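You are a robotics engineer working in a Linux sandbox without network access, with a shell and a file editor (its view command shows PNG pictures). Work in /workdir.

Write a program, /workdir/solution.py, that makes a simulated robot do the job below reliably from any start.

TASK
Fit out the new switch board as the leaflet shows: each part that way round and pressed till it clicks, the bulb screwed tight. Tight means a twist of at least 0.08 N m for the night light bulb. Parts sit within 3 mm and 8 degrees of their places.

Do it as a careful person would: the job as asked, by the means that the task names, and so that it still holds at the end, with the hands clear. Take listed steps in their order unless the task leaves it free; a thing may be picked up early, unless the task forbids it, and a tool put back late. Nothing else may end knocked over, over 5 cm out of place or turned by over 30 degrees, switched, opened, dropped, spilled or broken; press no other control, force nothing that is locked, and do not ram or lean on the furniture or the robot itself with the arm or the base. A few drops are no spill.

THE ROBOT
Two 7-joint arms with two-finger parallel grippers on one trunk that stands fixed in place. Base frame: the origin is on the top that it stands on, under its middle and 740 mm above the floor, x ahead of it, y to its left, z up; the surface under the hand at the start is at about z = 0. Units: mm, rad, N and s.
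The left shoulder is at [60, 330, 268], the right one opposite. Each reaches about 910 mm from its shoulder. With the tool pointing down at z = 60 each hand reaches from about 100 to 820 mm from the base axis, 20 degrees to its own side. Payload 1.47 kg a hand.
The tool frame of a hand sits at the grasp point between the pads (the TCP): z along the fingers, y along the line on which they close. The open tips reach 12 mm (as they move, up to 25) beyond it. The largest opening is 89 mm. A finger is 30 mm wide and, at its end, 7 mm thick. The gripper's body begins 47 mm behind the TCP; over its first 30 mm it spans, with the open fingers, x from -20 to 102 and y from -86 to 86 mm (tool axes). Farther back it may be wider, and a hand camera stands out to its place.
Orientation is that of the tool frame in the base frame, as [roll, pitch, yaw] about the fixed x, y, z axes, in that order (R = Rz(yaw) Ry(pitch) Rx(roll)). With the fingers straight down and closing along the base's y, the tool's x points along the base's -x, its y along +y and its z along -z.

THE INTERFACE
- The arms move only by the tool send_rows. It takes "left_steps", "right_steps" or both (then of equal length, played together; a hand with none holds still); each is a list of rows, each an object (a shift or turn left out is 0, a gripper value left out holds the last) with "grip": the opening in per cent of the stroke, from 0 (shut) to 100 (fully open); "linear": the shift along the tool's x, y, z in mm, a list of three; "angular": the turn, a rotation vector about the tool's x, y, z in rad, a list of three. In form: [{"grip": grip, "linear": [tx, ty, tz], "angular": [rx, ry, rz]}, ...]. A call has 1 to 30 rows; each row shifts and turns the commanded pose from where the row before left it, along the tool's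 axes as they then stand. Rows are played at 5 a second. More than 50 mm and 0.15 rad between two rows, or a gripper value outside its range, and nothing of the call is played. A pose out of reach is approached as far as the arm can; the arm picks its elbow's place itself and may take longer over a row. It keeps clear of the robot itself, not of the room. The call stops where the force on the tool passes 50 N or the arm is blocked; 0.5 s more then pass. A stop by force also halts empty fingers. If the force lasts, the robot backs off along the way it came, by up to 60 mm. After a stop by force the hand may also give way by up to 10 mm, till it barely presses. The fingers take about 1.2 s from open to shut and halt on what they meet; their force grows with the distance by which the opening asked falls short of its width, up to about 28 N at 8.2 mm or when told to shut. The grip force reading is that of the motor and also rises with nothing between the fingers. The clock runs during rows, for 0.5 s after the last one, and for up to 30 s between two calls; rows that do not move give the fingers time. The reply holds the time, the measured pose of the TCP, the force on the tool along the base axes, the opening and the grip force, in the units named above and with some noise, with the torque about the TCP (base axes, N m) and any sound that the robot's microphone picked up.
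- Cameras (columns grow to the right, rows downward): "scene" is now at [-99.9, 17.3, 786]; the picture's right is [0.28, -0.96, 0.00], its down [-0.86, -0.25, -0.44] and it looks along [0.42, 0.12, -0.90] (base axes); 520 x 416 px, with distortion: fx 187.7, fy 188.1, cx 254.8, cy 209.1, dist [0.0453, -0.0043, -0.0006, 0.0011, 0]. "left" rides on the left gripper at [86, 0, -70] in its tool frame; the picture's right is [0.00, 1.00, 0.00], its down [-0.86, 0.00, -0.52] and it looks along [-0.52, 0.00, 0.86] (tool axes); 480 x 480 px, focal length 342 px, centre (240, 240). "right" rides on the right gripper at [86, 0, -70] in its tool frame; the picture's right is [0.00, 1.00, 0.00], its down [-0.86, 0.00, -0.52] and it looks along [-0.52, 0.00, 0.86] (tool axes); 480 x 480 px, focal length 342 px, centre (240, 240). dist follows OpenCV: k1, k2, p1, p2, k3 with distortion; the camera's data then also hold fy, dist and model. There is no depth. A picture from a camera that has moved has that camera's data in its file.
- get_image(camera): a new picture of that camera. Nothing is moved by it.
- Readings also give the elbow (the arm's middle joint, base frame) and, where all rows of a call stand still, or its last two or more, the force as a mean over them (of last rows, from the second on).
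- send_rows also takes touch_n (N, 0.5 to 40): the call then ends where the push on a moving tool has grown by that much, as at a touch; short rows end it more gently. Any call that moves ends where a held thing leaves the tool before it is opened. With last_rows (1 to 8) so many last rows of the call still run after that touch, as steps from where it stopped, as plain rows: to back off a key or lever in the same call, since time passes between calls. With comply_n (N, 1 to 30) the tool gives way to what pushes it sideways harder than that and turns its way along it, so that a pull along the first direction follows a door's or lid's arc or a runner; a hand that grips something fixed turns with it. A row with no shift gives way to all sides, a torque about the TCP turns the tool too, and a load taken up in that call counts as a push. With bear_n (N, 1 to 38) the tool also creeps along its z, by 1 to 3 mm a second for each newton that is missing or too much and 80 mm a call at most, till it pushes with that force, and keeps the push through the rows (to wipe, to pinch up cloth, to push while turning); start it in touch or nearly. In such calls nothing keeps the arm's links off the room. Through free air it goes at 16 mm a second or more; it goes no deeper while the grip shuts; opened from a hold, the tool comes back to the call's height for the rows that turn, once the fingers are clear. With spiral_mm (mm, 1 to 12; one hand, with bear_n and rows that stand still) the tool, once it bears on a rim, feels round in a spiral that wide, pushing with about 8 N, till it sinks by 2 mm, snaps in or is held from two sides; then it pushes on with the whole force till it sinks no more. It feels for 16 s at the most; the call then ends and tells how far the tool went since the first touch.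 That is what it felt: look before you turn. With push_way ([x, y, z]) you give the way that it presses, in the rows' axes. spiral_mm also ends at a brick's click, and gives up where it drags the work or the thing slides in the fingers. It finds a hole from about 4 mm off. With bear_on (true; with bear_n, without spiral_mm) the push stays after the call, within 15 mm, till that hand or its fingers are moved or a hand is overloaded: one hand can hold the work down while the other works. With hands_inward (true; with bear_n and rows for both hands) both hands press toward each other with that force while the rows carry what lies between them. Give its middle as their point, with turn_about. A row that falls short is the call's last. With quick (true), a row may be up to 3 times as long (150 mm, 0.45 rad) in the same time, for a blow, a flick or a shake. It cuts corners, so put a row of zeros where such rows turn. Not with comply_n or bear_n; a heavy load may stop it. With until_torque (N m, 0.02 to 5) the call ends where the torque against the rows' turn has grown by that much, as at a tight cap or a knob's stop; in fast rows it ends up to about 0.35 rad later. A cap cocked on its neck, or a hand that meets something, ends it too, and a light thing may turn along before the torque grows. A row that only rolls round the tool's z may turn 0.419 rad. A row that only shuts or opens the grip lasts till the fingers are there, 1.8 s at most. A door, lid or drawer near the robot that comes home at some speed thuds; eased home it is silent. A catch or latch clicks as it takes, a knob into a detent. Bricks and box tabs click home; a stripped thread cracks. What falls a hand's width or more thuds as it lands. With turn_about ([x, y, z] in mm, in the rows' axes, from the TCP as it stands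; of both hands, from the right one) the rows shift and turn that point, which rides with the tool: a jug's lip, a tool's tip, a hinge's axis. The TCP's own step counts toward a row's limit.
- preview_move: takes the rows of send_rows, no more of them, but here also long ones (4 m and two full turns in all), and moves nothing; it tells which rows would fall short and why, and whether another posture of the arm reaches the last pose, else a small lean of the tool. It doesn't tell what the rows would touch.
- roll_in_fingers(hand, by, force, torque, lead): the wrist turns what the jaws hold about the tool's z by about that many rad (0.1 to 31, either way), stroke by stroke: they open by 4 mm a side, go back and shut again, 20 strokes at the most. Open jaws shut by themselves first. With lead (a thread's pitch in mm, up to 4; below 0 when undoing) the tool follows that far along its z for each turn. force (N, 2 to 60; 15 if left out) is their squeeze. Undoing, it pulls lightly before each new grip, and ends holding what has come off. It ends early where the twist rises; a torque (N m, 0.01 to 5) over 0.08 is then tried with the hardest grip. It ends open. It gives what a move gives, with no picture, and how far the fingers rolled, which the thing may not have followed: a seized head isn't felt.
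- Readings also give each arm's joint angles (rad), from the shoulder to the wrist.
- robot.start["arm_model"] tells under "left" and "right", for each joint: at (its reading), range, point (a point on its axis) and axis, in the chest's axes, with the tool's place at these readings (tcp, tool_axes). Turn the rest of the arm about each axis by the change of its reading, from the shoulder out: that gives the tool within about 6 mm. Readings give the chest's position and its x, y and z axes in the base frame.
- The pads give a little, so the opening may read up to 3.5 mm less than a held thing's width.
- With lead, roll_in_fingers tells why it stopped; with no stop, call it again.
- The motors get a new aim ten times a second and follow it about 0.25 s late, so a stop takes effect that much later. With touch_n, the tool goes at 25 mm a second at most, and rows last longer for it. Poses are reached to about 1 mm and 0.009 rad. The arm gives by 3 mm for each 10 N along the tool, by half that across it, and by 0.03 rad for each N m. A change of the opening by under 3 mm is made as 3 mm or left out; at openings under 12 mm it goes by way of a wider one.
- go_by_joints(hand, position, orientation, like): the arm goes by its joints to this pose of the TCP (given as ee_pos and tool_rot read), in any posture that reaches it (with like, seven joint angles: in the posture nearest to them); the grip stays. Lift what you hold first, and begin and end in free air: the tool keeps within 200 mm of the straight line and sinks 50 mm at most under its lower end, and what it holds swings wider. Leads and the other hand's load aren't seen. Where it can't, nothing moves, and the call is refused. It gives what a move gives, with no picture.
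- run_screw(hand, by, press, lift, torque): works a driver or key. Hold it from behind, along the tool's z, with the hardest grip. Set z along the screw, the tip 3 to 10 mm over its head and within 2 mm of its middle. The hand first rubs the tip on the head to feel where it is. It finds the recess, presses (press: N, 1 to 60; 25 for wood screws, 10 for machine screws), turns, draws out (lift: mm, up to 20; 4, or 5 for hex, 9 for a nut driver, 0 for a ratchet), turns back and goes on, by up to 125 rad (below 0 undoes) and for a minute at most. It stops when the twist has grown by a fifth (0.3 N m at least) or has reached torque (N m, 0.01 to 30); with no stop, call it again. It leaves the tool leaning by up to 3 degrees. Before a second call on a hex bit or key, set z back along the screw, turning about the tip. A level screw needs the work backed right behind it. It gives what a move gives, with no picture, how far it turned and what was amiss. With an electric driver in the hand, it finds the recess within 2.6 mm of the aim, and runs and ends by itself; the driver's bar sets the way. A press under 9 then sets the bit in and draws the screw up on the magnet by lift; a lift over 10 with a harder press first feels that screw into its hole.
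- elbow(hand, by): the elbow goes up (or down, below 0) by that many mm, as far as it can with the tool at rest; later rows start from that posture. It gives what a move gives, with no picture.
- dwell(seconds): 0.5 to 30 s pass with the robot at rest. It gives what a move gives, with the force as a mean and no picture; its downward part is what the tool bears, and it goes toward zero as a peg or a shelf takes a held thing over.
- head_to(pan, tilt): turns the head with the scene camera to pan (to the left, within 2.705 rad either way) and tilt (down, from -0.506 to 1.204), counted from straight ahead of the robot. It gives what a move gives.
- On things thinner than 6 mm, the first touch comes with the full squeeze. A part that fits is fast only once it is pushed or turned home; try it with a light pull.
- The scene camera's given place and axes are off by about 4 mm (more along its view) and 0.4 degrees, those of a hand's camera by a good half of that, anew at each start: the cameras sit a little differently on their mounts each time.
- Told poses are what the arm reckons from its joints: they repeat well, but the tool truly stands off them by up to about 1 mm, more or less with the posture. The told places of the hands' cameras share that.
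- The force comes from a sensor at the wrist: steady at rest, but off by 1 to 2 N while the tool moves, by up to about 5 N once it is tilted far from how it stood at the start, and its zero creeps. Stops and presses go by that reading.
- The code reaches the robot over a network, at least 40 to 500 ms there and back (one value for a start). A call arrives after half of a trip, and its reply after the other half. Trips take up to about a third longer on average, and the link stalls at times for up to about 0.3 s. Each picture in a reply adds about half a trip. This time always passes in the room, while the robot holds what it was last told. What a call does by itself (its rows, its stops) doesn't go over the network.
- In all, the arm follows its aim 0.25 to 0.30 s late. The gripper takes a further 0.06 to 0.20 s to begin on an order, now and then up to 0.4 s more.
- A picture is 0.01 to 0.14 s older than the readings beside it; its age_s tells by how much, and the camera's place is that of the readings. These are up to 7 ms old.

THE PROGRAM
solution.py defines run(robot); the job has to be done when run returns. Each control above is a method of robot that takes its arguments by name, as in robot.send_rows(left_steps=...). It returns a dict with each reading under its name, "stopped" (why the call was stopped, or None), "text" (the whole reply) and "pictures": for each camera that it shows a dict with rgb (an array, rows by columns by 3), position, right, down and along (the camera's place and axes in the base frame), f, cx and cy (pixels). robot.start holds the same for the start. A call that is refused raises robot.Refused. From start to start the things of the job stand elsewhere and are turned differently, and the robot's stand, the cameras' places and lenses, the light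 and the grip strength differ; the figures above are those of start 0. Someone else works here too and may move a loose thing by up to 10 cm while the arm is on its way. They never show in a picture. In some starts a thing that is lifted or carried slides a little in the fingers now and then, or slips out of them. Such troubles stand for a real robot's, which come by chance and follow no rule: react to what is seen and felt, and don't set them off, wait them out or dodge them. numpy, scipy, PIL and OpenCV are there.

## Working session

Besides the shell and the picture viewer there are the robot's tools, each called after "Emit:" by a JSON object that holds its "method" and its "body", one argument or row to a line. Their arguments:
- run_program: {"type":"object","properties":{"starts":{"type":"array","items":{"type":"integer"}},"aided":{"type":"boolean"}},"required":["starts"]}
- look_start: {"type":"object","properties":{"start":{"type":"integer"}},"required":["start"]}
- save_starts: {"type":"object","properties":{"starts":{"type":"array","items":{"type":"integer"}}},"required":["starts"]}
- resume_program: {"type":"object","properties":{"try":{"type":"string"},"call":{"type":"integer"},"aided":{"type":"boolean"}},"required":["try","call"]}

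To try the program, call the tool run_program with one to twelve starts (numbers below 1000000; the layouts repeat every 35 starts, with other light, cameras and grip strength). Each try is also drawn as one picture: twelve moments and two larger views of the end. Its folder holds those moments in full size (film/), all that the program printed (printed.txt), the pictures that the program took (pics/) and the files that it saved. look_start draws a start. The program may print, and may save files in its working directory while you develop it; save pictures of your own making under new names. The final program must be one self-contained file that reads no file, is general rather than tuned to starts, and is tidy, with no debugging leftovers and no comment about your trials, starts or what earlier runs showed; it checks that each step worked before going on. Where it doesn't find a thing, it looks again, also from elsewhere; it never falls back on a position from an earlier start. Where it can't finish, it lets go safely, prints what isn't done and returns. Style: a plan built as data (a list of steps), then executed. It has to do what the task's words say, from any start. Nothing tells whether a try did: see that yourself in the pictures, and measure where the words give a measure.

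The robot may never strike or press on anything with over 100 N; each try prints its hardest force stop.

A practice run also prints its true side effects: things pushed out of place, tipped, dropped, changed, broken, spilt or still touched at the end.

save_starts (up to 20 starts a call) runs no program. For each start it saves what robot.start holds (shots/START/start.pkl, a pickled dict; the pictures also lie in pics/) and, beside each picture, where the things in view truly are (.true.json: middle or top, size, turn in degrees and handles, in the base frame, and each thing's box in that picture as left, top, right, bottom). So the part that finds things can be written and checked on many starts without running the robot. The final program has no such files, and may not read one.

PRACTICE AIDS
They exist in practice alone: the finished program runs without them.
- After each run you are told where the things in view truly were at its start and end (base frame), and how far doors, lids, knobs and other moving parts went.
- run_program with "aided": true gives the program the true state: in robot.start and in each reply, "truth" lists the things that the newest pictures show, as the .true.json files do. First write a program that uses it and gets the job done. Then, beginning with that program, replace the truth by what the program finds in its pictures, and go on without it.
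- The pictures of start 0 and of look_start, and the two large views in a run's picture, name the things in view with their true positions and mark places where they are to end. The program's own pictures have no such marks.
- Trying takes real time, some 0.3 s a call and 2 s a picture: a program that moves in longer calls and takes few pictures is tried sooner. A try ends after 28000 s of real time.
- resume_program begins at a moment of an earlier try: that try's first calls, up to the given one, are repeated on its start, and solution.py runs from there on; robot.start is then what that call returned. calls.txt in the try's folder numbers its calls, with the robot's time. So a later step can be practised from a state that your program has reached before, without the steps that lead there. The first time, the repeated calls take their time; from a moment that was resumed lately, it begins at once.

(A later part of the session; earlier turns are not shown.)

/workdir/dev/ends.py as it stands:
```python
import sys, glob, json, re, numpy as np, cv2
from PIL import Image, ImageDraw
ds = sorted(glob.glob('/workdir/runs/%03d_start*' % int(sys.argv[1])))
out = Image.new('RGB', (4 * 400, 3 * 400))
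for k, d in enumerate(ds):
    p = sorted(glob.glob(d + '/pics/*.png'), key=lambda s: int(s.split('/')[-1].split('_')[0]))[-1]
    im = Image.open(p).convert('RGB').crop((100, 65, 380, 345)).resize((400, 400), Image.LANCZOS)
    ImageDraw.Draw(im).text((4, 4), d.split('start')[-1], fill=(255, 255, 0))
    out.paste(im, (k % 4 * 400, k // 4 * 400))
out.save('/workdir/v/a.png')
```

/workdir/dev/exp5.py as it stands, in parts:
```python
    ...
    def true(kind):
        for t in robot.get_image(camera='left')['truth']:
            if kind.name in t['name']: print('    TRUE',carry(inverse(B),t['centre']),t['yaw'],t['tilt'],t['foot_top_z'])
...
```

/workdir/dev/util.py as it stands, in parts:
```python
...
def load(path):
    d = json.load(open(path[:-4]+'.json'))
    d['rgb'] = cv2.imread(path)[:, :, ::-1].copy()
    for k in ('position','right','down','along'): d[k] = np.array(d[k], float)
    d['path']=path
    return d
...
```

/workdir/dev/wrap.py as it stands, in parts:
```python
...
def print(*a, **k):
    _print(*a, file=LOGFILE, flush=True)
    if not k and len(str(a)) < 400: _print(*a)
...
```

Emit:
{"method": "run_program", "body": {
  "starts": [5259,5260,5261,5262,5263,5264,5265,5266,5267,5268,5269,5270],
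  "aided": false
}}

```text
start 5259: the program ran to its end; ended at 716 s after 381 calls; force stops 0; side effects: none; picture: runs/039_start5259/film.png
truly, at the start (base frame, mm): small circuit breaker middle [252.0, 617.0, 17.0], turned -116.0 degrees; fuse carrier middle [383.0, 322.0, 10.0], turned 176.0 degrees; fuse carrier middle [165.0, 610.0, 10.0], turned -137.0 degrees; switch module middle [148.0, 173.0, 12.0], turned -15.0 degrees; switch module middle [229.0, 536.0, 12.0], turned 100.0 degrees; socket module middle [149.0, 253.0, 15.0], turned 56.0 degrees; fan speed module middle [441.0, -143.0, 21.0], turned 82.0 degrees; face frame middle [311.0, 23.0, 8.0], turned -161.0 degrees; fan speed knob middle [319.0, -96.0, 9.0], turned -75.0 degrees; night light bulb middle [255.0, 688.0, 12.0], turned 94.0 degrees; switch board leaflet middle [556.0, 168.0, 133.0], turned -93.0 degrees
truly, at the end (base frame, mm): small circuit breaker middle [315.0, 338.0, 34.0], turned -90.0 degrees; fuse carrier middle [316.0, 236.0, 41.0], turned -90.0 degrees; fuse carrier middle [316.0, 283.0, 42.0], turned 90.0 degrees; switch module middle [235.0, 293.0, 27.0], turned -90.0 degrees; switch module middle [235.0, 334.0, 28.0], turned -90.0 degrees; socket module middle [235.0, 238.0, 25.0], turned 90.0 degrees; fan speed module middle [235.0, 172.0, 31.0], turned -90.0 degrees; face frame middle [235.0, 250.0, 30.0], turned -90.0 degrees; fan speed knob middle [235.0, 172.0, 49.0], turned -90.0 degrees; night light bulb middle [315.0, 172.0, 54.0], turned 61.0 degrees; switch board leaflet middle [556.0, 168.0, 133.0], turned -93.0 degrees; parts block middle [360.0, 520.0, 12.0], turned -90.0 degrees
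screw in the night light bulb: the night light bulb is not where it was
The switch board is fitted out.

start 5260: the program ran to its end; ended at 789 s after 393 calls; force stops 0; side effects: none; picture: runs/039_start5260/film.png
truly, at the start (base frame, mm): small circuit breaker middle [177.0, -221.0, 17.0], turned 2.0 degrees; fuse carrier middle [83.0, -85.0, 10.0], turned 90.0 degrees; fuse carrier middle [44.0, 90.0, 10.0], turned -10.0 degrees; switch module middle [144.0, -42.0, 12.0], turned -61.0 degrees; switch module middle [332.0, -372.0, 12.0], turned -87.0 degrees; socket module middle [438.0, -387.0, 15.0], turned -179.0 degrees; fan speed module middle [530.0, -339.0, 21.0], turned 177.0 degrees; face frame middle [655.0, -468.0, 8.0], turned -30.0 degrees; fan speed knob middle [389.0, -468.0, 9.0], turned 32.0 degrees; night light bulb middle [241.0, -126.0, 12.0], turned -61.0 degrees; switch board leaflet middle [592.0, -108.0, 133.0], turned -47.0 degrees; parts block middle [240.0, 57.0, 12.0], turned -45.0 degrees
truly, at the end (base frame, mm): small circuit breaker middle [337.0, -104.0, 34.0], turned -45.0 degrees; fuse carrier middle [410.0, -176.0, 42.0], turned -45.0 degrees; fuse carrier middle [376.0, -142.0, 41.0], turned 135.0 degrees; switch module middle [283.0, -163.0, 27.0], turned -45.0 degrees; switch module middle [313.0, -192.0, 27.0], turned -45.0 degrees; socket module middle [351.0, -231.0, 25.0], turned 135.0 degrees; fan speed module middle [398.0, -278.0, 31.0], turned -45.0 degrees; face frame middle [343.0, -223.0, 30.0], turned -45.0 degrees; fan speed knob middle [398.0, -278.0, 49.0], turned -42.0 degrees; night light bulb middle [455.0, -221.0, 54.0], turned 3.0 degrees; switch board leaflet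 middle [592.0, -108.0, 133.0], turned -47.0 degrees; parts block middle [240.0, 57.0, 12.0], turned -45.0 degrees
The switch board is fitted out.

start 5261: the program ran to its end; ended at 603 s after 322 calls; force stops 0; side effects: none; picture: runs/039_start5261/film.png
truly, at the start (base frame, mm): small circuit breaker middle [550.0, 194.0, 17.0], turned -127.0 degrees; fuse carrier middle [586.0, 507.0, 10.0], turned 55.0 degrees; fuse carrier middle [418.0, 419.0, 10.0], turned 89.0 degrees; switch module middle [504.0, 430.0, 12.0], turned 61.0 degrees; switch module middle [674.0, 290.0, 12.0], turned -137.0 degrees; socket module middle [109.0, 245.0, 15.0], turned -54.0 degrees; fan speed module middle [79.0, -69.0, 21.0], turned -117.0 degrees; face frame middle [224.0, 9.0, 8.0], turned 10.0 degrees; fan speed knob middle [172.0, 131.0, 9.0], turned -178.0 degrees; night light bulb middle [444.0, 172.0, 12.0], turned -177.0 degrees; switch board leaflet middle [562.0, -33.0, 133.0], turned -138.0 degrees; parts block middle [587.0, 361.0, 12.0], turned -135.0 degrees
truly, at the end (base frame, mm): small circuit breaker middle [426.0, 264.0, 34.0], turned -135.0 degrees; fuse carrier middle [388.0, 225.0, 42.0], turned 45.0 degrees; fuse carrier middle [354.0, 191.0, 41.0], turned -135.0 degrees; switch module middle [338.0, 288.0, 28.0], turned -135.0 degrees; switch module middle [368.0, 318.0, 27.0], turned -135.0 degrees; socket module middle [299.0, 250.0, 25.0], turned 45.0 degrees; fan speed module middle [252.0, 203.0, 31.0], turned -135.0 degrees; face frame middle [308.0, 258.0, 30.0], turned -135.0 degrees; fan speed knob middle [252.0, 203.0, 49.0], turned -135.0 degrees; night light bulb middle [309.0, 146.0, 54.0],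 turned -150.0 degrees; switch board leaflet middle [562.0, -33.0, 133.0], turned -138.0 degrees; parts block middle [587.0, 361.0, 12.0], turned -135.0 degrees
fit the circuit breaker: the fingers did not close squarely on the circuit breaker
The switch board is fitted out.

start 5262: the program ran to its end; ended at 668 s after 336 calls; force stops 0; side effects: none; picture: runs/039_start5262/film.png
truly, at the start (base frame, mm): small circuit breaker middle [315.0, 308.0, 17.0], turned -25.0 degrees; fuse carrier middle [669.0, 438.0, 10.0], turned 133.0 degrees; fuse carrier middle [456.0, 61.0, 10.0], turned 36.0 degrees; switch module middle [461.0, 455.0, 12.0], turned -162.0 degrees; switch module middle [276.0, 382.0, 12.0], turned -44.0 degrees; socket module middle [187.0, 54.0, 15.0], turned 88.0 degrees; fan speed module middle [158.0, 222.0, 21.0], turned -125.0 degrees; face frame middle [95.0, -118.0, 8.0], turned -156.0 degrees; fan speed knob middle [401.0, 6.0, 9.0], turned 38.0 degrees; night light bulb middle [587.0, 260.0, 12.0], turned -21.0 degrees; switch board leaflet middle [587.0, -57.0, 133.0], turned -141.0 degrees
truly, at the end (base frame, mm): small circuit breaker middle [462.0, 228.0, 34.0], turned -135.0 degrees; fuse carrier middle [390.0, 156.0, 41.0], turned -135.0 degrees; fuse carrier middle [423.0, 189.0, 41.0], turned 45.0 degrees; switch module middle [403.0, 283.0, 28.0], turned -135.0 degrees; switch module middle [373.0, 253.0, 27.0], turned -135.0 degrees; socket module middle [334.0, 214.0, 25.0], turned 45.0 degrees; fan speed module middle [288.0, 168.0, 31.0], turned -135.0 degrees; face frame middle [343.0, 223.0, 30.0], turned -135.0 degrees; fan speed knob middle [288.0, 168.0, 49.0], turned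 -134.0 degrees; night light bulb middle [344.0, 111.0, 54.0], turned 175.0 degrees; switch board leaflet middle [587.0, -57.0, 133.0], turned -141.0 degrees; parts block middle [662.0, 322.0, 12.0], turned -134.0 degrees
The switch board is fitted out.

start 5263: the program ran to its end; ended at 717 s after 334 calls; force stops 0; side effects: none; picture: runs/039_start5263/film.png
truly, at the start (base frame, mm): small circuit breaker middle [286.0, 429.0, 17.0], turned -67.0 degrees; fuse carrier middle [574.0, 508.0, 10.0], turned -106.0 degrees; fuse carrier middle [311.0, 189.0, 27.0], turned 123.0 degrees; switch module middle [310.0, 314.0, 12.0], turned 64.0 degrees; switch module middle [562.0, 398.0, 12.0], turned 3.0 degrees; socket module middle [252.0, -23.0, 15.0], turned -38.0 degrees; fan speed module middle [424.0, 48.0, 21.0], turned -137.0 degrees; face frame middle [171.0, 185.0, 8.0], turned 43.0 degrees; fan speed knob middle [232.0, 63.0, 9.0], turned -8.0 degrees; night light bulb middle [476.0, 337.0, 12.0], turned 71.0 degrees; switch board leaflet middle [675.0, 78.0, 133.0], turned -134.0 degrees; parts block middle [622.0, 325.0, 12.0], turned -135.0 degrees
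truly, at the end (base frame, mm): small circuit breaker middle [462.0, 228.0, 34.0], turned -135.0 degrees; fuse carrier middle [390.0, 156.0, 41.0], turned -135.0 degrees; fuse carrier middle [423.0, 189.0, 41.0], turned -135.0 degrees; switch module middle [403.0, 283.0, 28.0], turned -135.0 degrees; switch module middle [373.0, 253.0, 27.0], turned -135.0 degrees; socket module middle [334.0, 214.0, 25.0], turned 45.0 degrees; fan speed module middle [288.0, 168.0, 31.0], turned -135.0 degrees; face frame middle [343.0, 223.0, 30.0], turned -135.0 degrees; fan speed knob middle [288.0, 168.0, 49.0], turned -132.0 degrees; night light bulb middle [344.0, 111.0, 54.0], turned 163.0 degrees; switch board leaflet middle [675.0, 78.0, 133.0], turned -134.0 degrees; parts block middle [622.0, 325.0, 12.0], turned -135.0 degrees
fit the face frame: the fingers met something on their way to the face frame
The switch board is fitted out.

start 5264: the program ran to its end; ended at 739 s after 348 calls; force stops 0; side effects: none; picture: runs/039_start5264/film.png
truly, at the start (base frame, mm): small circuit breaker middle [509.0, 565.0, 17.0], turned -132.0 degrees; fuse carrier middle [547.0, 214.0, 10.0], turned -96.0 degrees; fuse carrier middle [436.0, 50.0, 10.0], turned -87.0 degrees; switch module middle [215.0, 352.0, 12.0], turned 166.0 degrees; switch module middle [704.0, 256.0, 12.0], turned 157.0 degrees; socket module middle [162.0, 72.0, 15.0], turned -137.0 degrees; fan speed module middle [129.0, 147.0, 21.0], turned -8.0 degrees; face frame middle [149.0, -117.0, 8.0], turned 37.0 degrees; fan speed knob middle [346.0, -15.0, 9.0], turned -46.0 degrees; night light bulb middle [611.0, 496.0, 12.0], turned 36.0 degrees; switch board leaflet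 middle [552.0, -95.0, 133.0], turned -128.0 degrees; parts block middle [622.0, 325.0, 12.0], turned -135.0 degrees
truly, at the end (base frame, mm): small circuit breaker middle [462.0, 228.0, 34.0], turned -135.0 degrees; fuse carrier middle [390.0, 156.0, 41.0], turned -135.0 degrees; fuse carrier middle [423.0, 189.0, 41.0], turned -135.0 degrees; switch module middle [373.0, 253.0, 27.0], turned -135.0 degrees; switch module middle [403.0, 283.0, 27.0], turned -135.0 degrees; socket module middle [334.0, 214.0, 25.0], turned 45.0 degrees; fan speed module middle [288.0, 168.0, 31.0], turned -135.0 degrees; face frame middle [343.0, 223.0, 30.0], turned -135.0 degrees; fan speed knob middle [288.0, 168.0, 49.0], turned -133.0 degrees; night light bulb middle [344.0, 111.0, 54.0], turned -90.0 degrees; switch board leaflet middle [552.0, -95.0, 133.0], turned -128.0 degrees; parts block middle [622.0, 325.0, 12.0], turned -135.0 degrees
fit the circuit breaker: the circuit breaker is not where it was
The switch board is fitted out.

start 5265: the program ran to its end; ended at 724 s after 328 calls; force stops 0; side effects: none; picture: runs/039_start5265/film.png
truly, at the start (base frame, mm): small circuit breaker middle [444.0, 535.0, 17.0], turned 156.0 degrees; fuse carrier middle [541.0, 493.0, 10.0], turned 26.0 degrees; fuse carrier middle [575.0, 187.0, 10.0], turned -118.0 degrees; switch module middle [587.0, 577.0, 12.0], turned -70.0 degrees; switch module middle [247.0, 262.0, 12.0], turned -164.0 degrees; socket module middle [268.0, 11.0, 15.0], turned 165.0 degrees; fan speed module middle [145.0, 156.0, 21.0], turned -163.0 degrees; face frame middle [296.0, -205.0, 8.0], turned -103.0 degrees; fan speed knob middle [151.0, -165.0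, 9.0], turned 153.0 degrees; night light bulb middle [512.0, 153.0, 12.0], turned -117.0 degrees; switch board leaflet middle [643.0, 23.0, 133.0], turned -137.0 degrees
truly, at the end (base frame, mm): small circuit breaker middle [462.0, 228.0, 34.0], turned -135.0 degrees; fuse carrier middle [390.0, 156.0, 41.0], turned -135.0 degrees; fuse carrier middle [423.0, 189.0, 41.0], turned 45.0 degrees; switch module middle [373.0, 253.0, 28.0], turned -135.0 degrees; switch module middle [403.0, 283.0, 28.0], turned -135.0 degrees; socket module middle [334.0, 214.0, 25.0], turned -135.0 degrees; fan speed module middle [288.0, 168.0, 31.0], turned -135.0 degrees; face frame middle [343.0, 223.0, 30.0], turned -135.0 degrees; fan speed knob middle [288.0, 168.0, 49.0], turned -135.0 degrees; night light bulb middle [344.0, 111.0, 54.0], turned -91.0 degrees; switch board leaflet middle [643.0, 23.0, 133.0], turned -137.0 degrees; parts block middle [622.0, 325.0, 12.0], turned -135.0 degrees
The switch board is fitted out.

start 5266: the program ran to its end; ended at 647 s after 352 calls; force stops 0; side effects: none; picture: runs/039_start5266/film.png
truly, at the start (base frame, mm): small circuit breaker middle [205.0, 343.0, 17.0], turned 78.0 degrees; fuse carrier middle [610.0, 445.0, 10.0], turned 100.0 degrees; fuse carrier middle [506.0, 506.0, 10.0], turned 114.0 degrees; switch module middle [462.0, 350.0, 12.0], turned -136.0 degrees; switch module middle [375.0, 490.0, 12.0], turned 33.0 degrees; socket module middle [372.0, 52.0, 15.0], turned -110.0 degrees; fan speed module middle [171.0, 267.0, 21.0], turned -128.0 degrees; face frame middle [193.0, -142.0, 8.0], turned 77.0 degrees; fan speed knob middle [109.0, 187.0, 9.0], turned 142.0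 degrees; night light bulb middle [352.0, 412.0, 12.0], turned -150.0 degrees; switch board leaflet middle [575.0, -6.0, 133.0], turned -134.0 degrees; parts block middle [552.0, 325.0, 12.0], turned -135.0 degrees
truly, at the end (base frame, mm): small circuit breaker middle [391.0, 228.0, 34.0], turned -135.0 degrees; fuse carrier middle [319.0, 156.0, 42.0], turned -135.0 degrees; fuse carrier middle [353.0, 189.0, 41.0], turned 45.0 degrees; switch module middle [303.0, 253.0, 27.0], turned -135.0 degrees; switch module middle [332.0, 283.0, 27.0], turned -135.0 degrees; socket module middle [264.0, 214.0, 25.0], turned -135.0 degrees; fan speed module middle [217.0, 168.0, 30.0], turned -135.0 degrees; face frame middle [272.0, 223.0, 30.0], turned -135.0 degrees; fan speed knob middle [217.0, 168.0, 49.0], turned -133.0 degrees; night light bulb middle [274.0, 111.0, 54.0], turned 9.0 degrees; parts block middle [552.0, 325.0, 12.0], turned -135.0 degrees; switch board leaflet middle [575.0, -6.0, 133.0], turned -134.0 degrees
The switch board is fitted out.

start 5267: the program ran to its end; ended at 743 s after 383 calls; force stops 0; side effects: none; picture: runs/039_start5267/film.png
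truly, at the start (base frame, mm): small circuit breaker middle [70.0, -103.0, 17.0], turned -93.0 degrees; fuse carrier middle [105.0, 170.0, 10.0], turned -13.0 degrees; fuse carrier middle [258.0, -35.0, 10.0], turned -45.0 degrees; switch module middle [416.0, -101.0, 12.0], turned 74.0 degrees; switch module middle [307.0, 73.0, 12.0], turned -109.0 degrees; socket module middle [279.0, -372.0, 15.0], turned -34.0 degrees; fan speed module middle [252.0, -477.0, 21.0], turned -46.0 degrees; face frame middle [491.0, -497.0, 8.0], turned 102.0 degrees; fan speed knob middle [318.0, -433.0, 9.0], turned -81.0 degrees; night light bulb middle [324.0, -48.0, 12.0], turned 92.0 degrees; switch board leaflet middle [609.0, -58.0, 133.0], turned -51.0 degrees; parts block middle [183.0, 40.0, 12.0], turned -43.0 degrees
truly, at the end (base frame, mm): small circuit breaker middle [267.0, -104.0, 34.0], turned -45.0 degrees; fuse carrier middle [305.0, -143.0, 42.0], turned 135.0 degrees; fuse carrier middle [339.0, -176.0, 42.0], turned 135.0 degrees; switch module middle [212.0, -163.0, 28.0], turned -45.0 degrees; switch module middle [242.0, -193.0, 28.0], turned -45.0 degrees; socket module middle [281.0, -231.0, 25.0], turned -45.0 degrees; fan speed module middle [327.0, -278.0, 31.0], turned -45.0 degrees; face frame middle [272.0, -223.0, 30.0], turned -45.0 degrees; fan speed knob middle [327.0, -278.0, 49.0], turned -43.0 degrees; night light bulb middle [384.0, -221.0, 54.0], turned -52.0 degrees; parts block middle [183.0, 40.0, 12.0], turned -43.0 degrees; switch board leaflet middle [609.0, -58.0, 133.0], turned -51.0 degrees
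fit the circuit breaker: the circuit breaker is not where it was
The switch board is fitted out.

start 5268: the program ran to its end; ended at 648 s after 323 calls; force stops 0; side effects: none; picture: runs/039_start5268/film.png
truly, at the start (base frame, mm): small circuit breaker middle [507.0, 452.0, 17.0], turned 71.0 degrees; fuse carrier middle [491.0, 117.0, 10.0], turned 15.0 degrees; fuse carrier middle [553.0, 179.0, 10.0], turned 95.0 degrees; switch module middle [779.0, 241.0, 12.0], turned 164.0 degrees; switch module middle [746.0, 376.0, 12.0], turned -159.0 degrees; socket module middle [161.0, 30.0, 15.0], turned 80.0 degrees; fan speed module middle [237.0, 220.0, 21.0], turned -55.0 degrees; face frame middle [220.0, -76.0, 8.0], turned -159.0 degrees; fan speed knob middle [158.0, 188.0, 9.0], turned 64.0 degrees; night light bulb middle [572.0, 383.0, 12.0], turned 158.0 degrees; switch board leaflet middle [585.0, -34.0, 133.0], turned -138.0 degrees
truly, at the end (base frame, mm): small circuit breaker middle [462.0, 228.0, 34.0], turned -134.0 degrees; fuse carrier middle [423.0, 189.0, 41.0], turned 45.0 degrees; fuse carrier middle [390.0, 156.0, 41.0], turned -135.0 degrees; switch module middle [403.0, 283.0, 28.0], turned -135.0 degrees; switch module middle [373.0, 253.0, 27.0], turned -135.0 degrees; socket module middle [334.0, 214.0, 25.0], turned 45.0 degrees; fan speed module middle [288.0, 168.0, 31.0], turned -135.0 degrees; face frame middle [343.0, 223.0, 30.0], turned -135.0 degrees; fan speed knob middle [288.0, 168.0, 49.0], turned -133.0 degrees; night light bulb middle [344.0, 111.0, 54.0], turned 10.0 degrees; switch board leaflet middle [585.0, -34.0, 133.0], turned -138.0 degrees; parts block middle [596.0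, 289.0, 12.0], turned -140.0 degrees
The switch board is fitted out.

start 5269: the program ran to its end; ended at 705 s after 360 calls; force stops 0; side effects: none; picture: runs/039_start5269/film.png
truly, at the start (base frame, mm): small circuit breaker middle [532.0, 445.0, 17.0], turned -8.0 degrees; fuse carrier middle [439.0, 216.0, 10.0], turned -170.0 degrees; fuse carrier middle [632.0, 207.0, 10.0], turned 42.0 degrees; switch module middle [712.0, 227.0, 12.0], turned 15.0 degrees; switch module middle [548.0, 103.0, 12.0], turned 136.0 degrees; socket module middle [410.0, 59.0, 15.0], turned -157.0 degrees; fan speed module middle [72.0, 142.0, 21.0], turned -139.0 degrees; face frame middle [210.0, -183.0, 8.0], turned -144.0 degrees; fan speed knob middle [-4.0, -152.0, 9.0], turned 45.0 degrees; night light bulb middle [445.0, 409.0, 12.0], turned 30.0 degrees; switch board leaflet middle [548.0, -113.0, 133.0], turned -138.0 degrees; parts block middle [552.0, 255.0, 12.0], turned -135.0 degrees
truly, at the end (base frame, mm): small circuit breaker middle [391.0, 158.0, 34.0], turned -135.0 degrees; fuse carrier middle [319.0, 85.0, 41.0], turned -135.0 degrees; fuse carrier middle [352.0, 119.0, 41.0], turned 45.0 degrees; switch module middle [302.0, 182.0, 28.0], turned -135.0 degrees; switch module middle [332.0, 212.0, 27.0], turned -135.0 degrees; socket module middle [264.0, 144.0, 25.0], turned -135.0 degrees; fan speed module middle [217.0, 97.0, 31.0], turned -135.0 degrees; face frame middle [272.0, 152.0, 30.0], turned -135.0 degrees; fan speed knob middle [217.0, 97.0, 49.0], turned -132.0 degrees; night light bulb middle [274.0, 40.0, 54.0], turned 19.0 degrees; switch board leaflet middle [548.0, -113.0, 133.0], turned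 -138.0 degrees; parts block middle [552.0, 255.0, 12.0], turned -135.0 degrees
The switch board is fitted out.

start 5270: the program ran to its end; ended at 780 s after 373 calls; force stops 0; side effects: none; picture: runs/039_start5270/film.png
truly, at the start (base frame, mm): small circuit breaker middle [526.0, 462.0, 17.0], turned -110.0 degrees; fuse carrier middle [364.0, 24.0, 10.0], turned -131.0 degrees; fuse carrier middle [568.0, 372.0, 10.0], turned -32.0 degrees; switch module middle [504.0, 124.0, 12.0], turned 11.0 degrees; switch module middle [391.0, 324.0, 12.0], turned 135.0 degrees; socket module middle [148.0, 160.0, 15.0], turned -54.0 degrees; fan speed module middle [157.0, -25.0, 21.0], turned -28.0 degrees; face frame middle [229.0, -181.0, 8.0], turned -42.0 degrees; fan speed knob middle [200.0, -252.0, 9.0], turned -70.0 degrees; night light bulb middle [534.0, 330.0, 12.0], turned 156.0 degrees; switch board leaflet middle [551.0, -66.0, 133.0], turned -134.0 degrees; parts block middle [552.0, 255.0, 12.0], turned -135.0 degrees
truly, at the end (base frame, mm): small circuit breaker middle [391.0, 158.0, 34.0], turned -135.0 degrees; fuse carrier middle [319.0, 85.0, 41.0], turned -135.0 degrees; fuse carrier middle [353.0, 119.0, 42.0], turned 45.0 degrees; switch module middle [303.0, 182.0, 27.0], turned -135.0 degrees; switch module middle [332.0, 212.0, 27.0], turned -135.0 degrees; socket module middle [264.0, 144.0, 25.0], turned 45.0 degrees; fan speed module middle [217.0, 97.0, 31.0], turned -135.0 degrees; face frame middle [272.0, 152.0, 30.0], turned -135.0 degrees; fan speed knob middle [217.0, 97.0, 49.0], turned -134.0 degrees; night light bulb middle [274.0, 40.0, 54.0], turned 30.0 degrees; switch board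 leaflet middle [551.0, -66.0, 133.0], turned -134.0 degrees; parts block middle [552.0, 255.0, 12.0], turned -135.0 degrees
The switch board is fitted out.
```

```bash
cd /workdir && python3 dev/ends.py 039; ls runs/039_start5259; head -5 runs/039_start5259/calls.txt | cut -c1-300; grep -n "roll_in" runs/039_start5259/calls.txt | cut -c1-500; for d in runs/039_start*; do echo "== $d"; cat $d/printed.txt | cut -c1-400; done
```

```text
calls.txt
film
film.png
pics
printed.txt
solution.py
1 0.1 s get_image
2 0.4 s get_image
3 0.7 s get_image
4 1.8 s send_rows
5 3.0 s send_rows
371:371 673.5 s roll_in_fingers
372:372 709.4 s roll_in_fingers
== runs/039_start5259
screw in the night light bulb: the night light bulb is not where it was
The switch board is fitted out.
== runs/039_start5260
The switch board is fitted out.
== runs/039_start5261
fit the circuit breaker: the fingers did not close squarely on the circuit breaker
The switch board is fitted out.
== runs/039_start5262
The switch board is fitted out.
== runs/039_start5263
fit the face frame: the fingers met something on their way to the face frame
The switch board is fitted out.
== runs/039_start5264
fit the circuit breaker: the circuit breaker is not where it was
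The switch board is fitted out.
== runs/039_start5265
The switch board is fitted out.
== runs/039_start5266
The switch board is fitted out.
== runs/039_start5267
fit the circuit breaker: the circuit breaker is not where it was
The switch board is fitted out.
== runs/039_start5268
The switch board is fitted out.
== runs/039_start5269
The switch board is fitted out.
== runs/039_start5270
The switch board is fitted out.
```

View /workdir/runs/039_start5268/film.png

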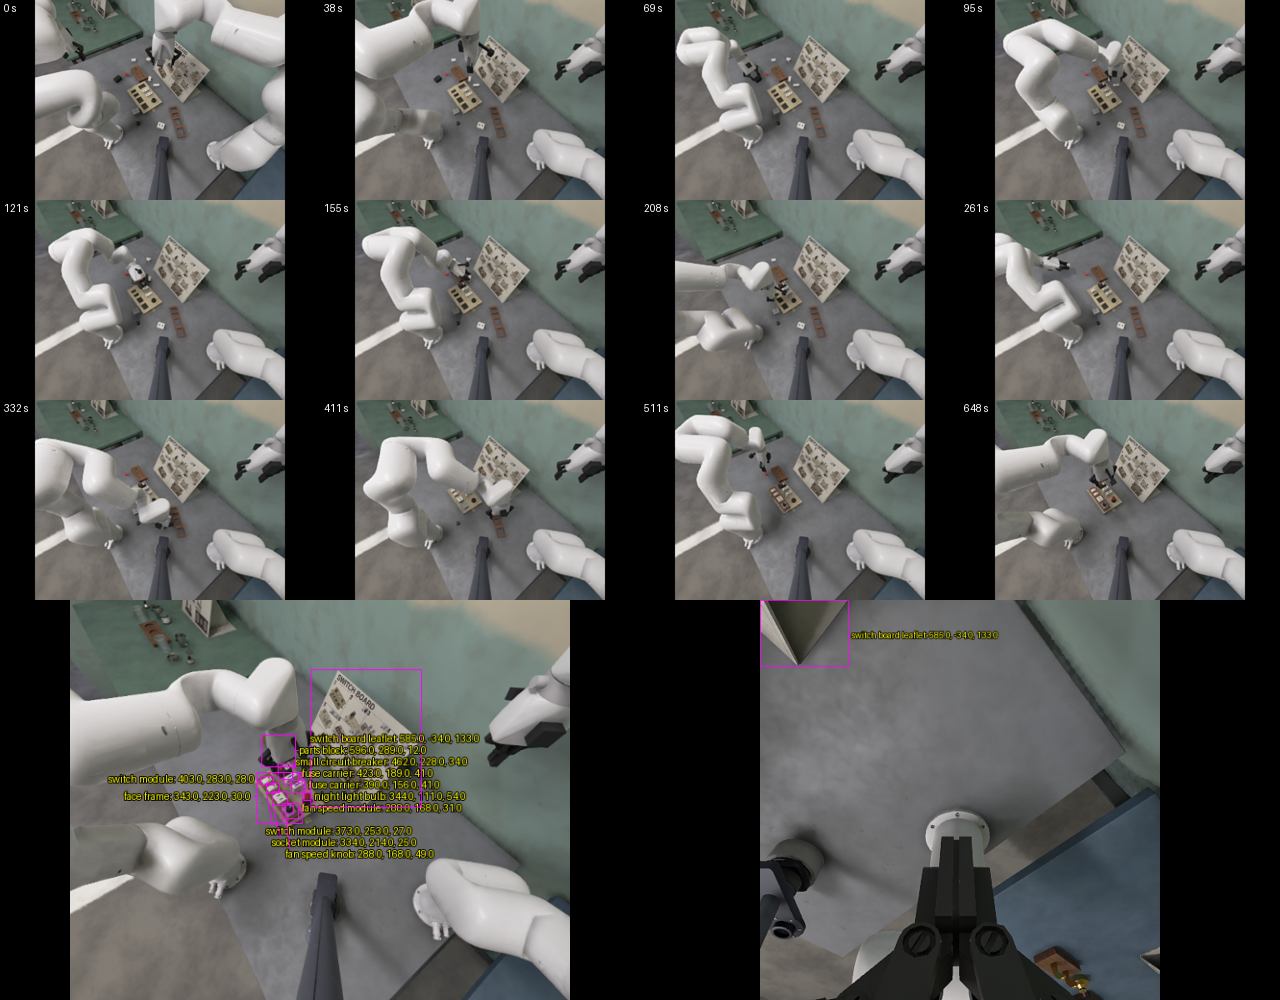

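```bash
cd /workdir && ls shots | tr '\n' ' '; for s in 18 12; do python3 - <<E
import json,glob
for f in glob.glob('shots/$s/pics/*.true.json'):
    d=json.load(open(f))
    t=d if isinstance(d,list) else d.get('things',d)
    for x in t:
        if 'block' in str(x): print($s,f,x)
E
done; cat dev/sheet.py
```

```text
0 1 10 100 11 12 13 14 15 16 17 18 19 2 20 207 21 22 24 25 26 27 28 29 3 30 31 314 32 33 34 35 4 421 45 5 528 58 59 6 635 7 742 8 849 9 18 shots/18/pics/000_scene.true.json {'name': 'parts block', 'centre': [596.0, 289.0, 12.0], 'size': [170.0, 80.0, 24.0], 'yaw': -140.0, 'tilt': 0, 'foot_top_z': [0.0, 24.0], 'box': [207, 154, 235, 183]}
18 shots/18/pics/000_right.true.json {'name': 'parts block', 'centre': [596.0, 289.0, 12.0], 'size': [170.0, 80.0, 24.0], 'yaw': -140.0, 'tilt': 0, 'foot_top_z': [0.0, 24.0], 'box': [387, 167, 480, 301]}
18 shots/18/pics/000_left.true.json {'name': 'parts block', 'centre': [596.0, 289.0, 12.0], 'size': [170.0, 80.0, 24.0], 'yaw': -140.0, 'tilt': 0, 'foot_top_z': [0.0, 24.0], 'box': [48, 243, 170, 341]}
12 shots/12/pics/000_scene.true.json {'name': 'parts block', 'centre': [662.0, 322.0, 12.0], 'size': [170.0, 80.0, 24.0], 'yaw': -134.0, 'tilt': 0, 'foot_top_z': [0.0, 24.0], 'box': [178, 116, 213, 148]}
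12 shots/12/pics/000_right.true.json {'name': 'parts block', 'centre': [662.0, 322.0, 12.0], 'size': [170.0, 80.0, 24.0], 'yaw': -134.0, 'tilt': 0, 'foot_top_z': [0.0, 24.0], 'box': [406, 239, 480, 354]}
12 shots/12/pics/000_left.true.json {'name': 'parts block', 'centre': [662.0, 322.0, 12.0], 'size': [170.0, 80.0, 24.0], 'yaw': -134.0, 'tilt': 0, 'foot_top_z': [0.0, 24.0], 'box': [69, 256, 188, 346]}
import sys, glob
from PIL import Image, ImageDraw
run, start = sys.argv[1].split('.')
ps = sorted(glob.glob('/workdir/runs/%03d_start%s/pics/*.png' % (int(run), start)), key=lambda s: int(s.split('/')[-1].split('_')[0]))
print(len(ps))
a, n = int(sys.argv[2]), int(sys.argv[3]) if len(sys.argv) > 3 else 12
ps = ps[a:a + n]
out = Image.new('RGB', (4 * 400, (len(ps) + 3) // 4 * 400))
for k, p in enumerate(ps):
    im = Image.open(p).convert('RGB').resize((400, 400), Image.LANCZOS)
    ImageDraw.Draw(im).text((4, 4), '%d %s' % (a + k, p.split('/')[-1]), fill=(255, 255, 0))
    out.paste(im, (k % 4 * 400, k // 4 * 400))
out.save('/workdir/v/a.png')
```

View /workdir/v/a.png

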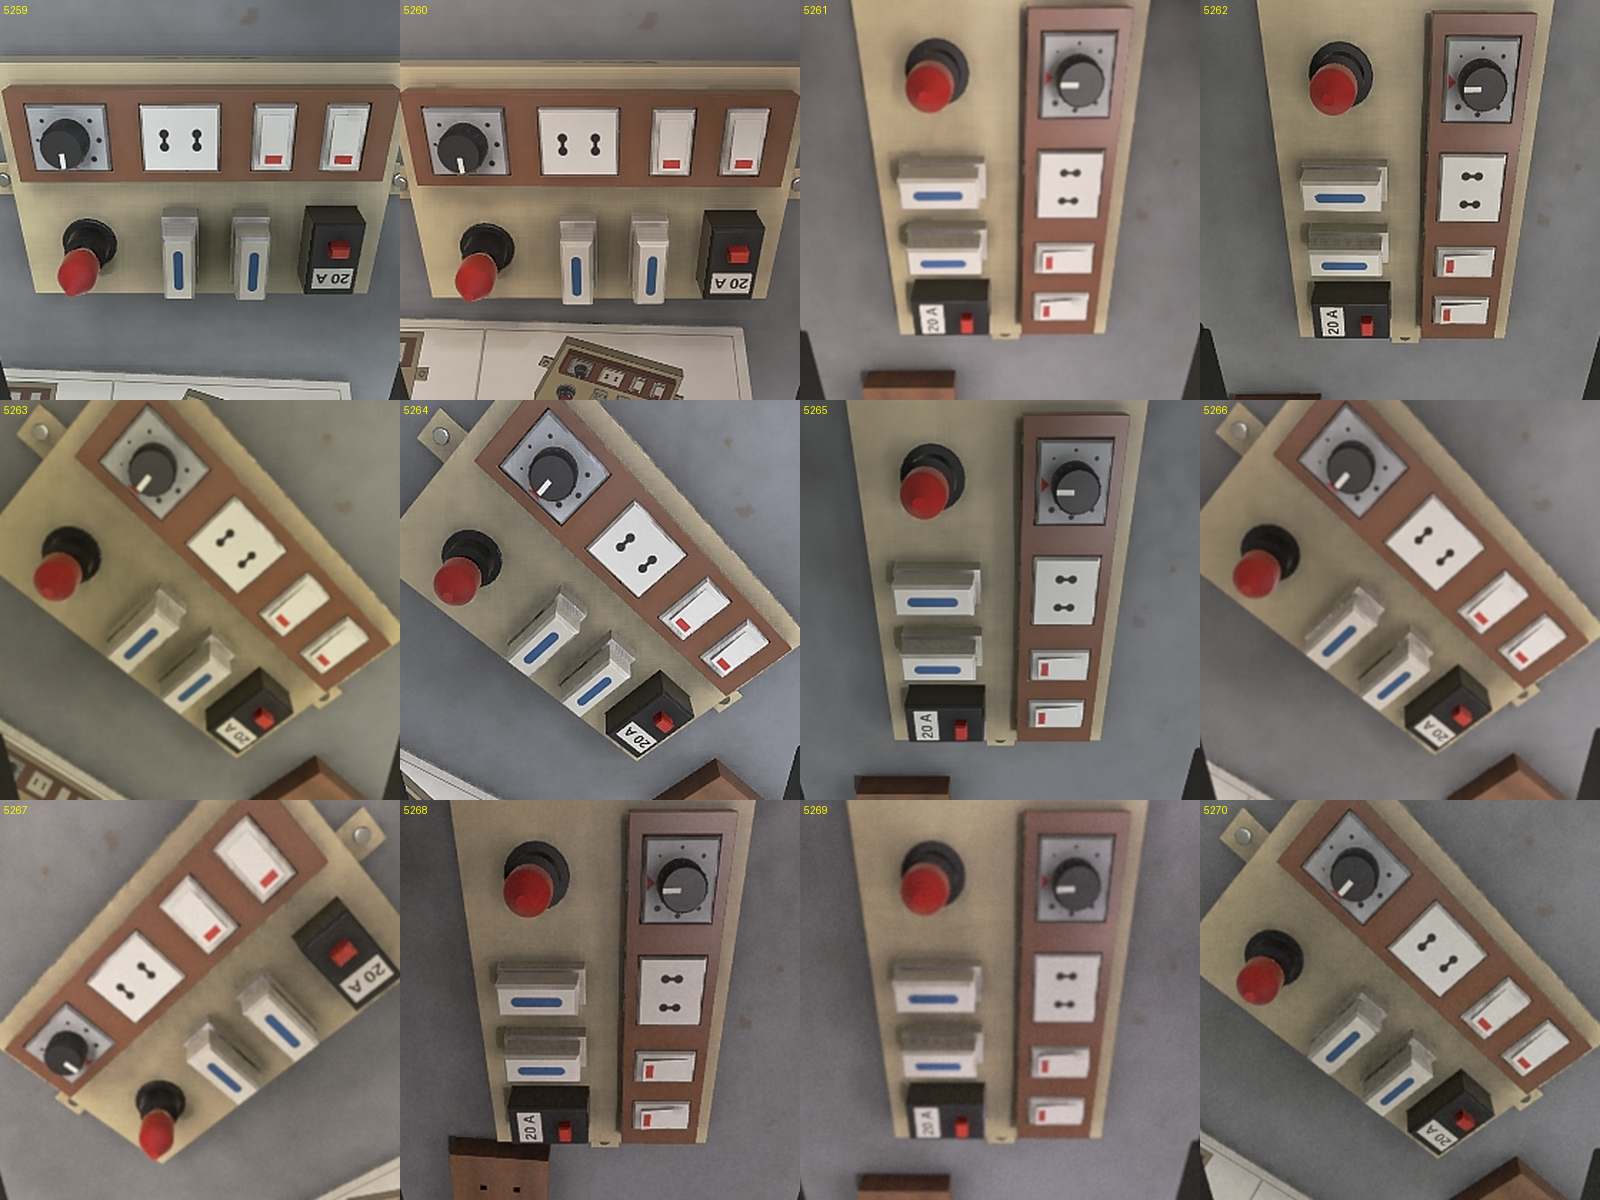

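```bash
cd /workdir && python3 dev/sheet.py 39.5261 7 8 && cp v/a.png v/b.png; grep -n "" runs/039_start5263/calls.txt | sed -n 215,270p | awk '{printf "%s %s %s; ", $1,$2,$4}'; ls runs/039_start5263/pics | grep png | tr '\n' ' '
```

```text
72
215:215 418.2 send_rows; 216:216 418.5 get_image; 217:217 423.6 go_by_joints; 218:218 426.4 go_by_joints; 219:219 426.7 get_image; 220:220 428.4 send_rows; 221:221 429.5 send_rows; 222:222 432.4 send_rows; 223:223 434.6 send_rows; 224:224 434.9 get_image; 225:225 436.7 send_rows; 226:226 438.0 send_rows; 227:227 451.0 go_by_joints; 228:228 452.5 go_by_joints; 229:229 456.4 go_by_joints; 230:230 456.7 get_image; 231:231 460.3 send_rows; 232:232 460.6 get_image; 233:233 463.0 send_rows; 234:234 464.0 send_rows; 235:235 466.1 send_rows; 236:236 468.1 send_rows; 237:237 470.2 send_rows; 238:238 472.3 send_rows; 239:239 474.4 send_rows; 240:240 474.6 get_image; 241:241 478.2 send_rows; 242:242 479.3 go_by_joints; 243:243 480.8 send_rows; 244:244 481.9 go_by_joints; 245:245 484.7 go_by_joints; 246:246 486.2 send_rows; 247:247 486.4 get_image; 248:248 489.0 send_rows; 249:249 490.3 send_rows; 250:250 492.5 send_rows; 251:251 494.6 send_rows; 252:252 496.6 send_rows; 253:253 498.7 send_rows; 254:254 499.8 go_by_joints; 255:255 501.3 send_rows; 256:256 502.4 go_by_joints; 257:257 504.5 go_by_joints; 258:258 506.8 send_rows; 259:259 507.1 get_image; 260:260 510.0 go_by_joints; 261:261 511.3 go_by_joints; 262:262 511.6 get_image; 263:263 513.7 send_rows; 264:264 514.8 send_rows; 265:265 517.7 send_rows; 266:266 519.4 send_rows; 267:267 519.7 get_image; 268:268 521.4 send_rows; 269:269 522.6 send_rows; 270:270 526.1 go_by_joints; 000_left.png 000_right.png 000_scene.png 001_scene.png 002_left.png 003_right.png 006_left.png 007_right.png 011_left.png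 012_scene.png 015_left.png 017_left.png 020_left.png 022_left.png 025_left.png 031_left.png 036_left.png 039_left.png 053_left.png 056_left.png 060_left.png 066_left.png 071_left.png 073_left.png 087_left.png 089_left.png 095_left.png 101_left.png 104_left.png 118_left.png 120_left.png 123_left.png 128_left.png 134_left.png 136_left.png 150_left.png 153_left.png 155_left.png 161_left.png 165_left.png 167_left.png 184_left.png 186_left.png 192_left.png 197_left.png 199_left.png 215_left.png 217_left.png 222_left.png 227_left.png 229_left.png 241_left.png 244_left.png 253_left.png 256_right.png 261_right.png 268_right.png 270_right.png 278_right.png 286_right.png 299_right.png 302_right.png 307_right.png 311_right.png 313_right.png 319_right.png 326_right.png 339_right.png 343_left.png 348_left.png 354_left.png 356_left.png 367_left.png 378_left.png 380_left.png 
```

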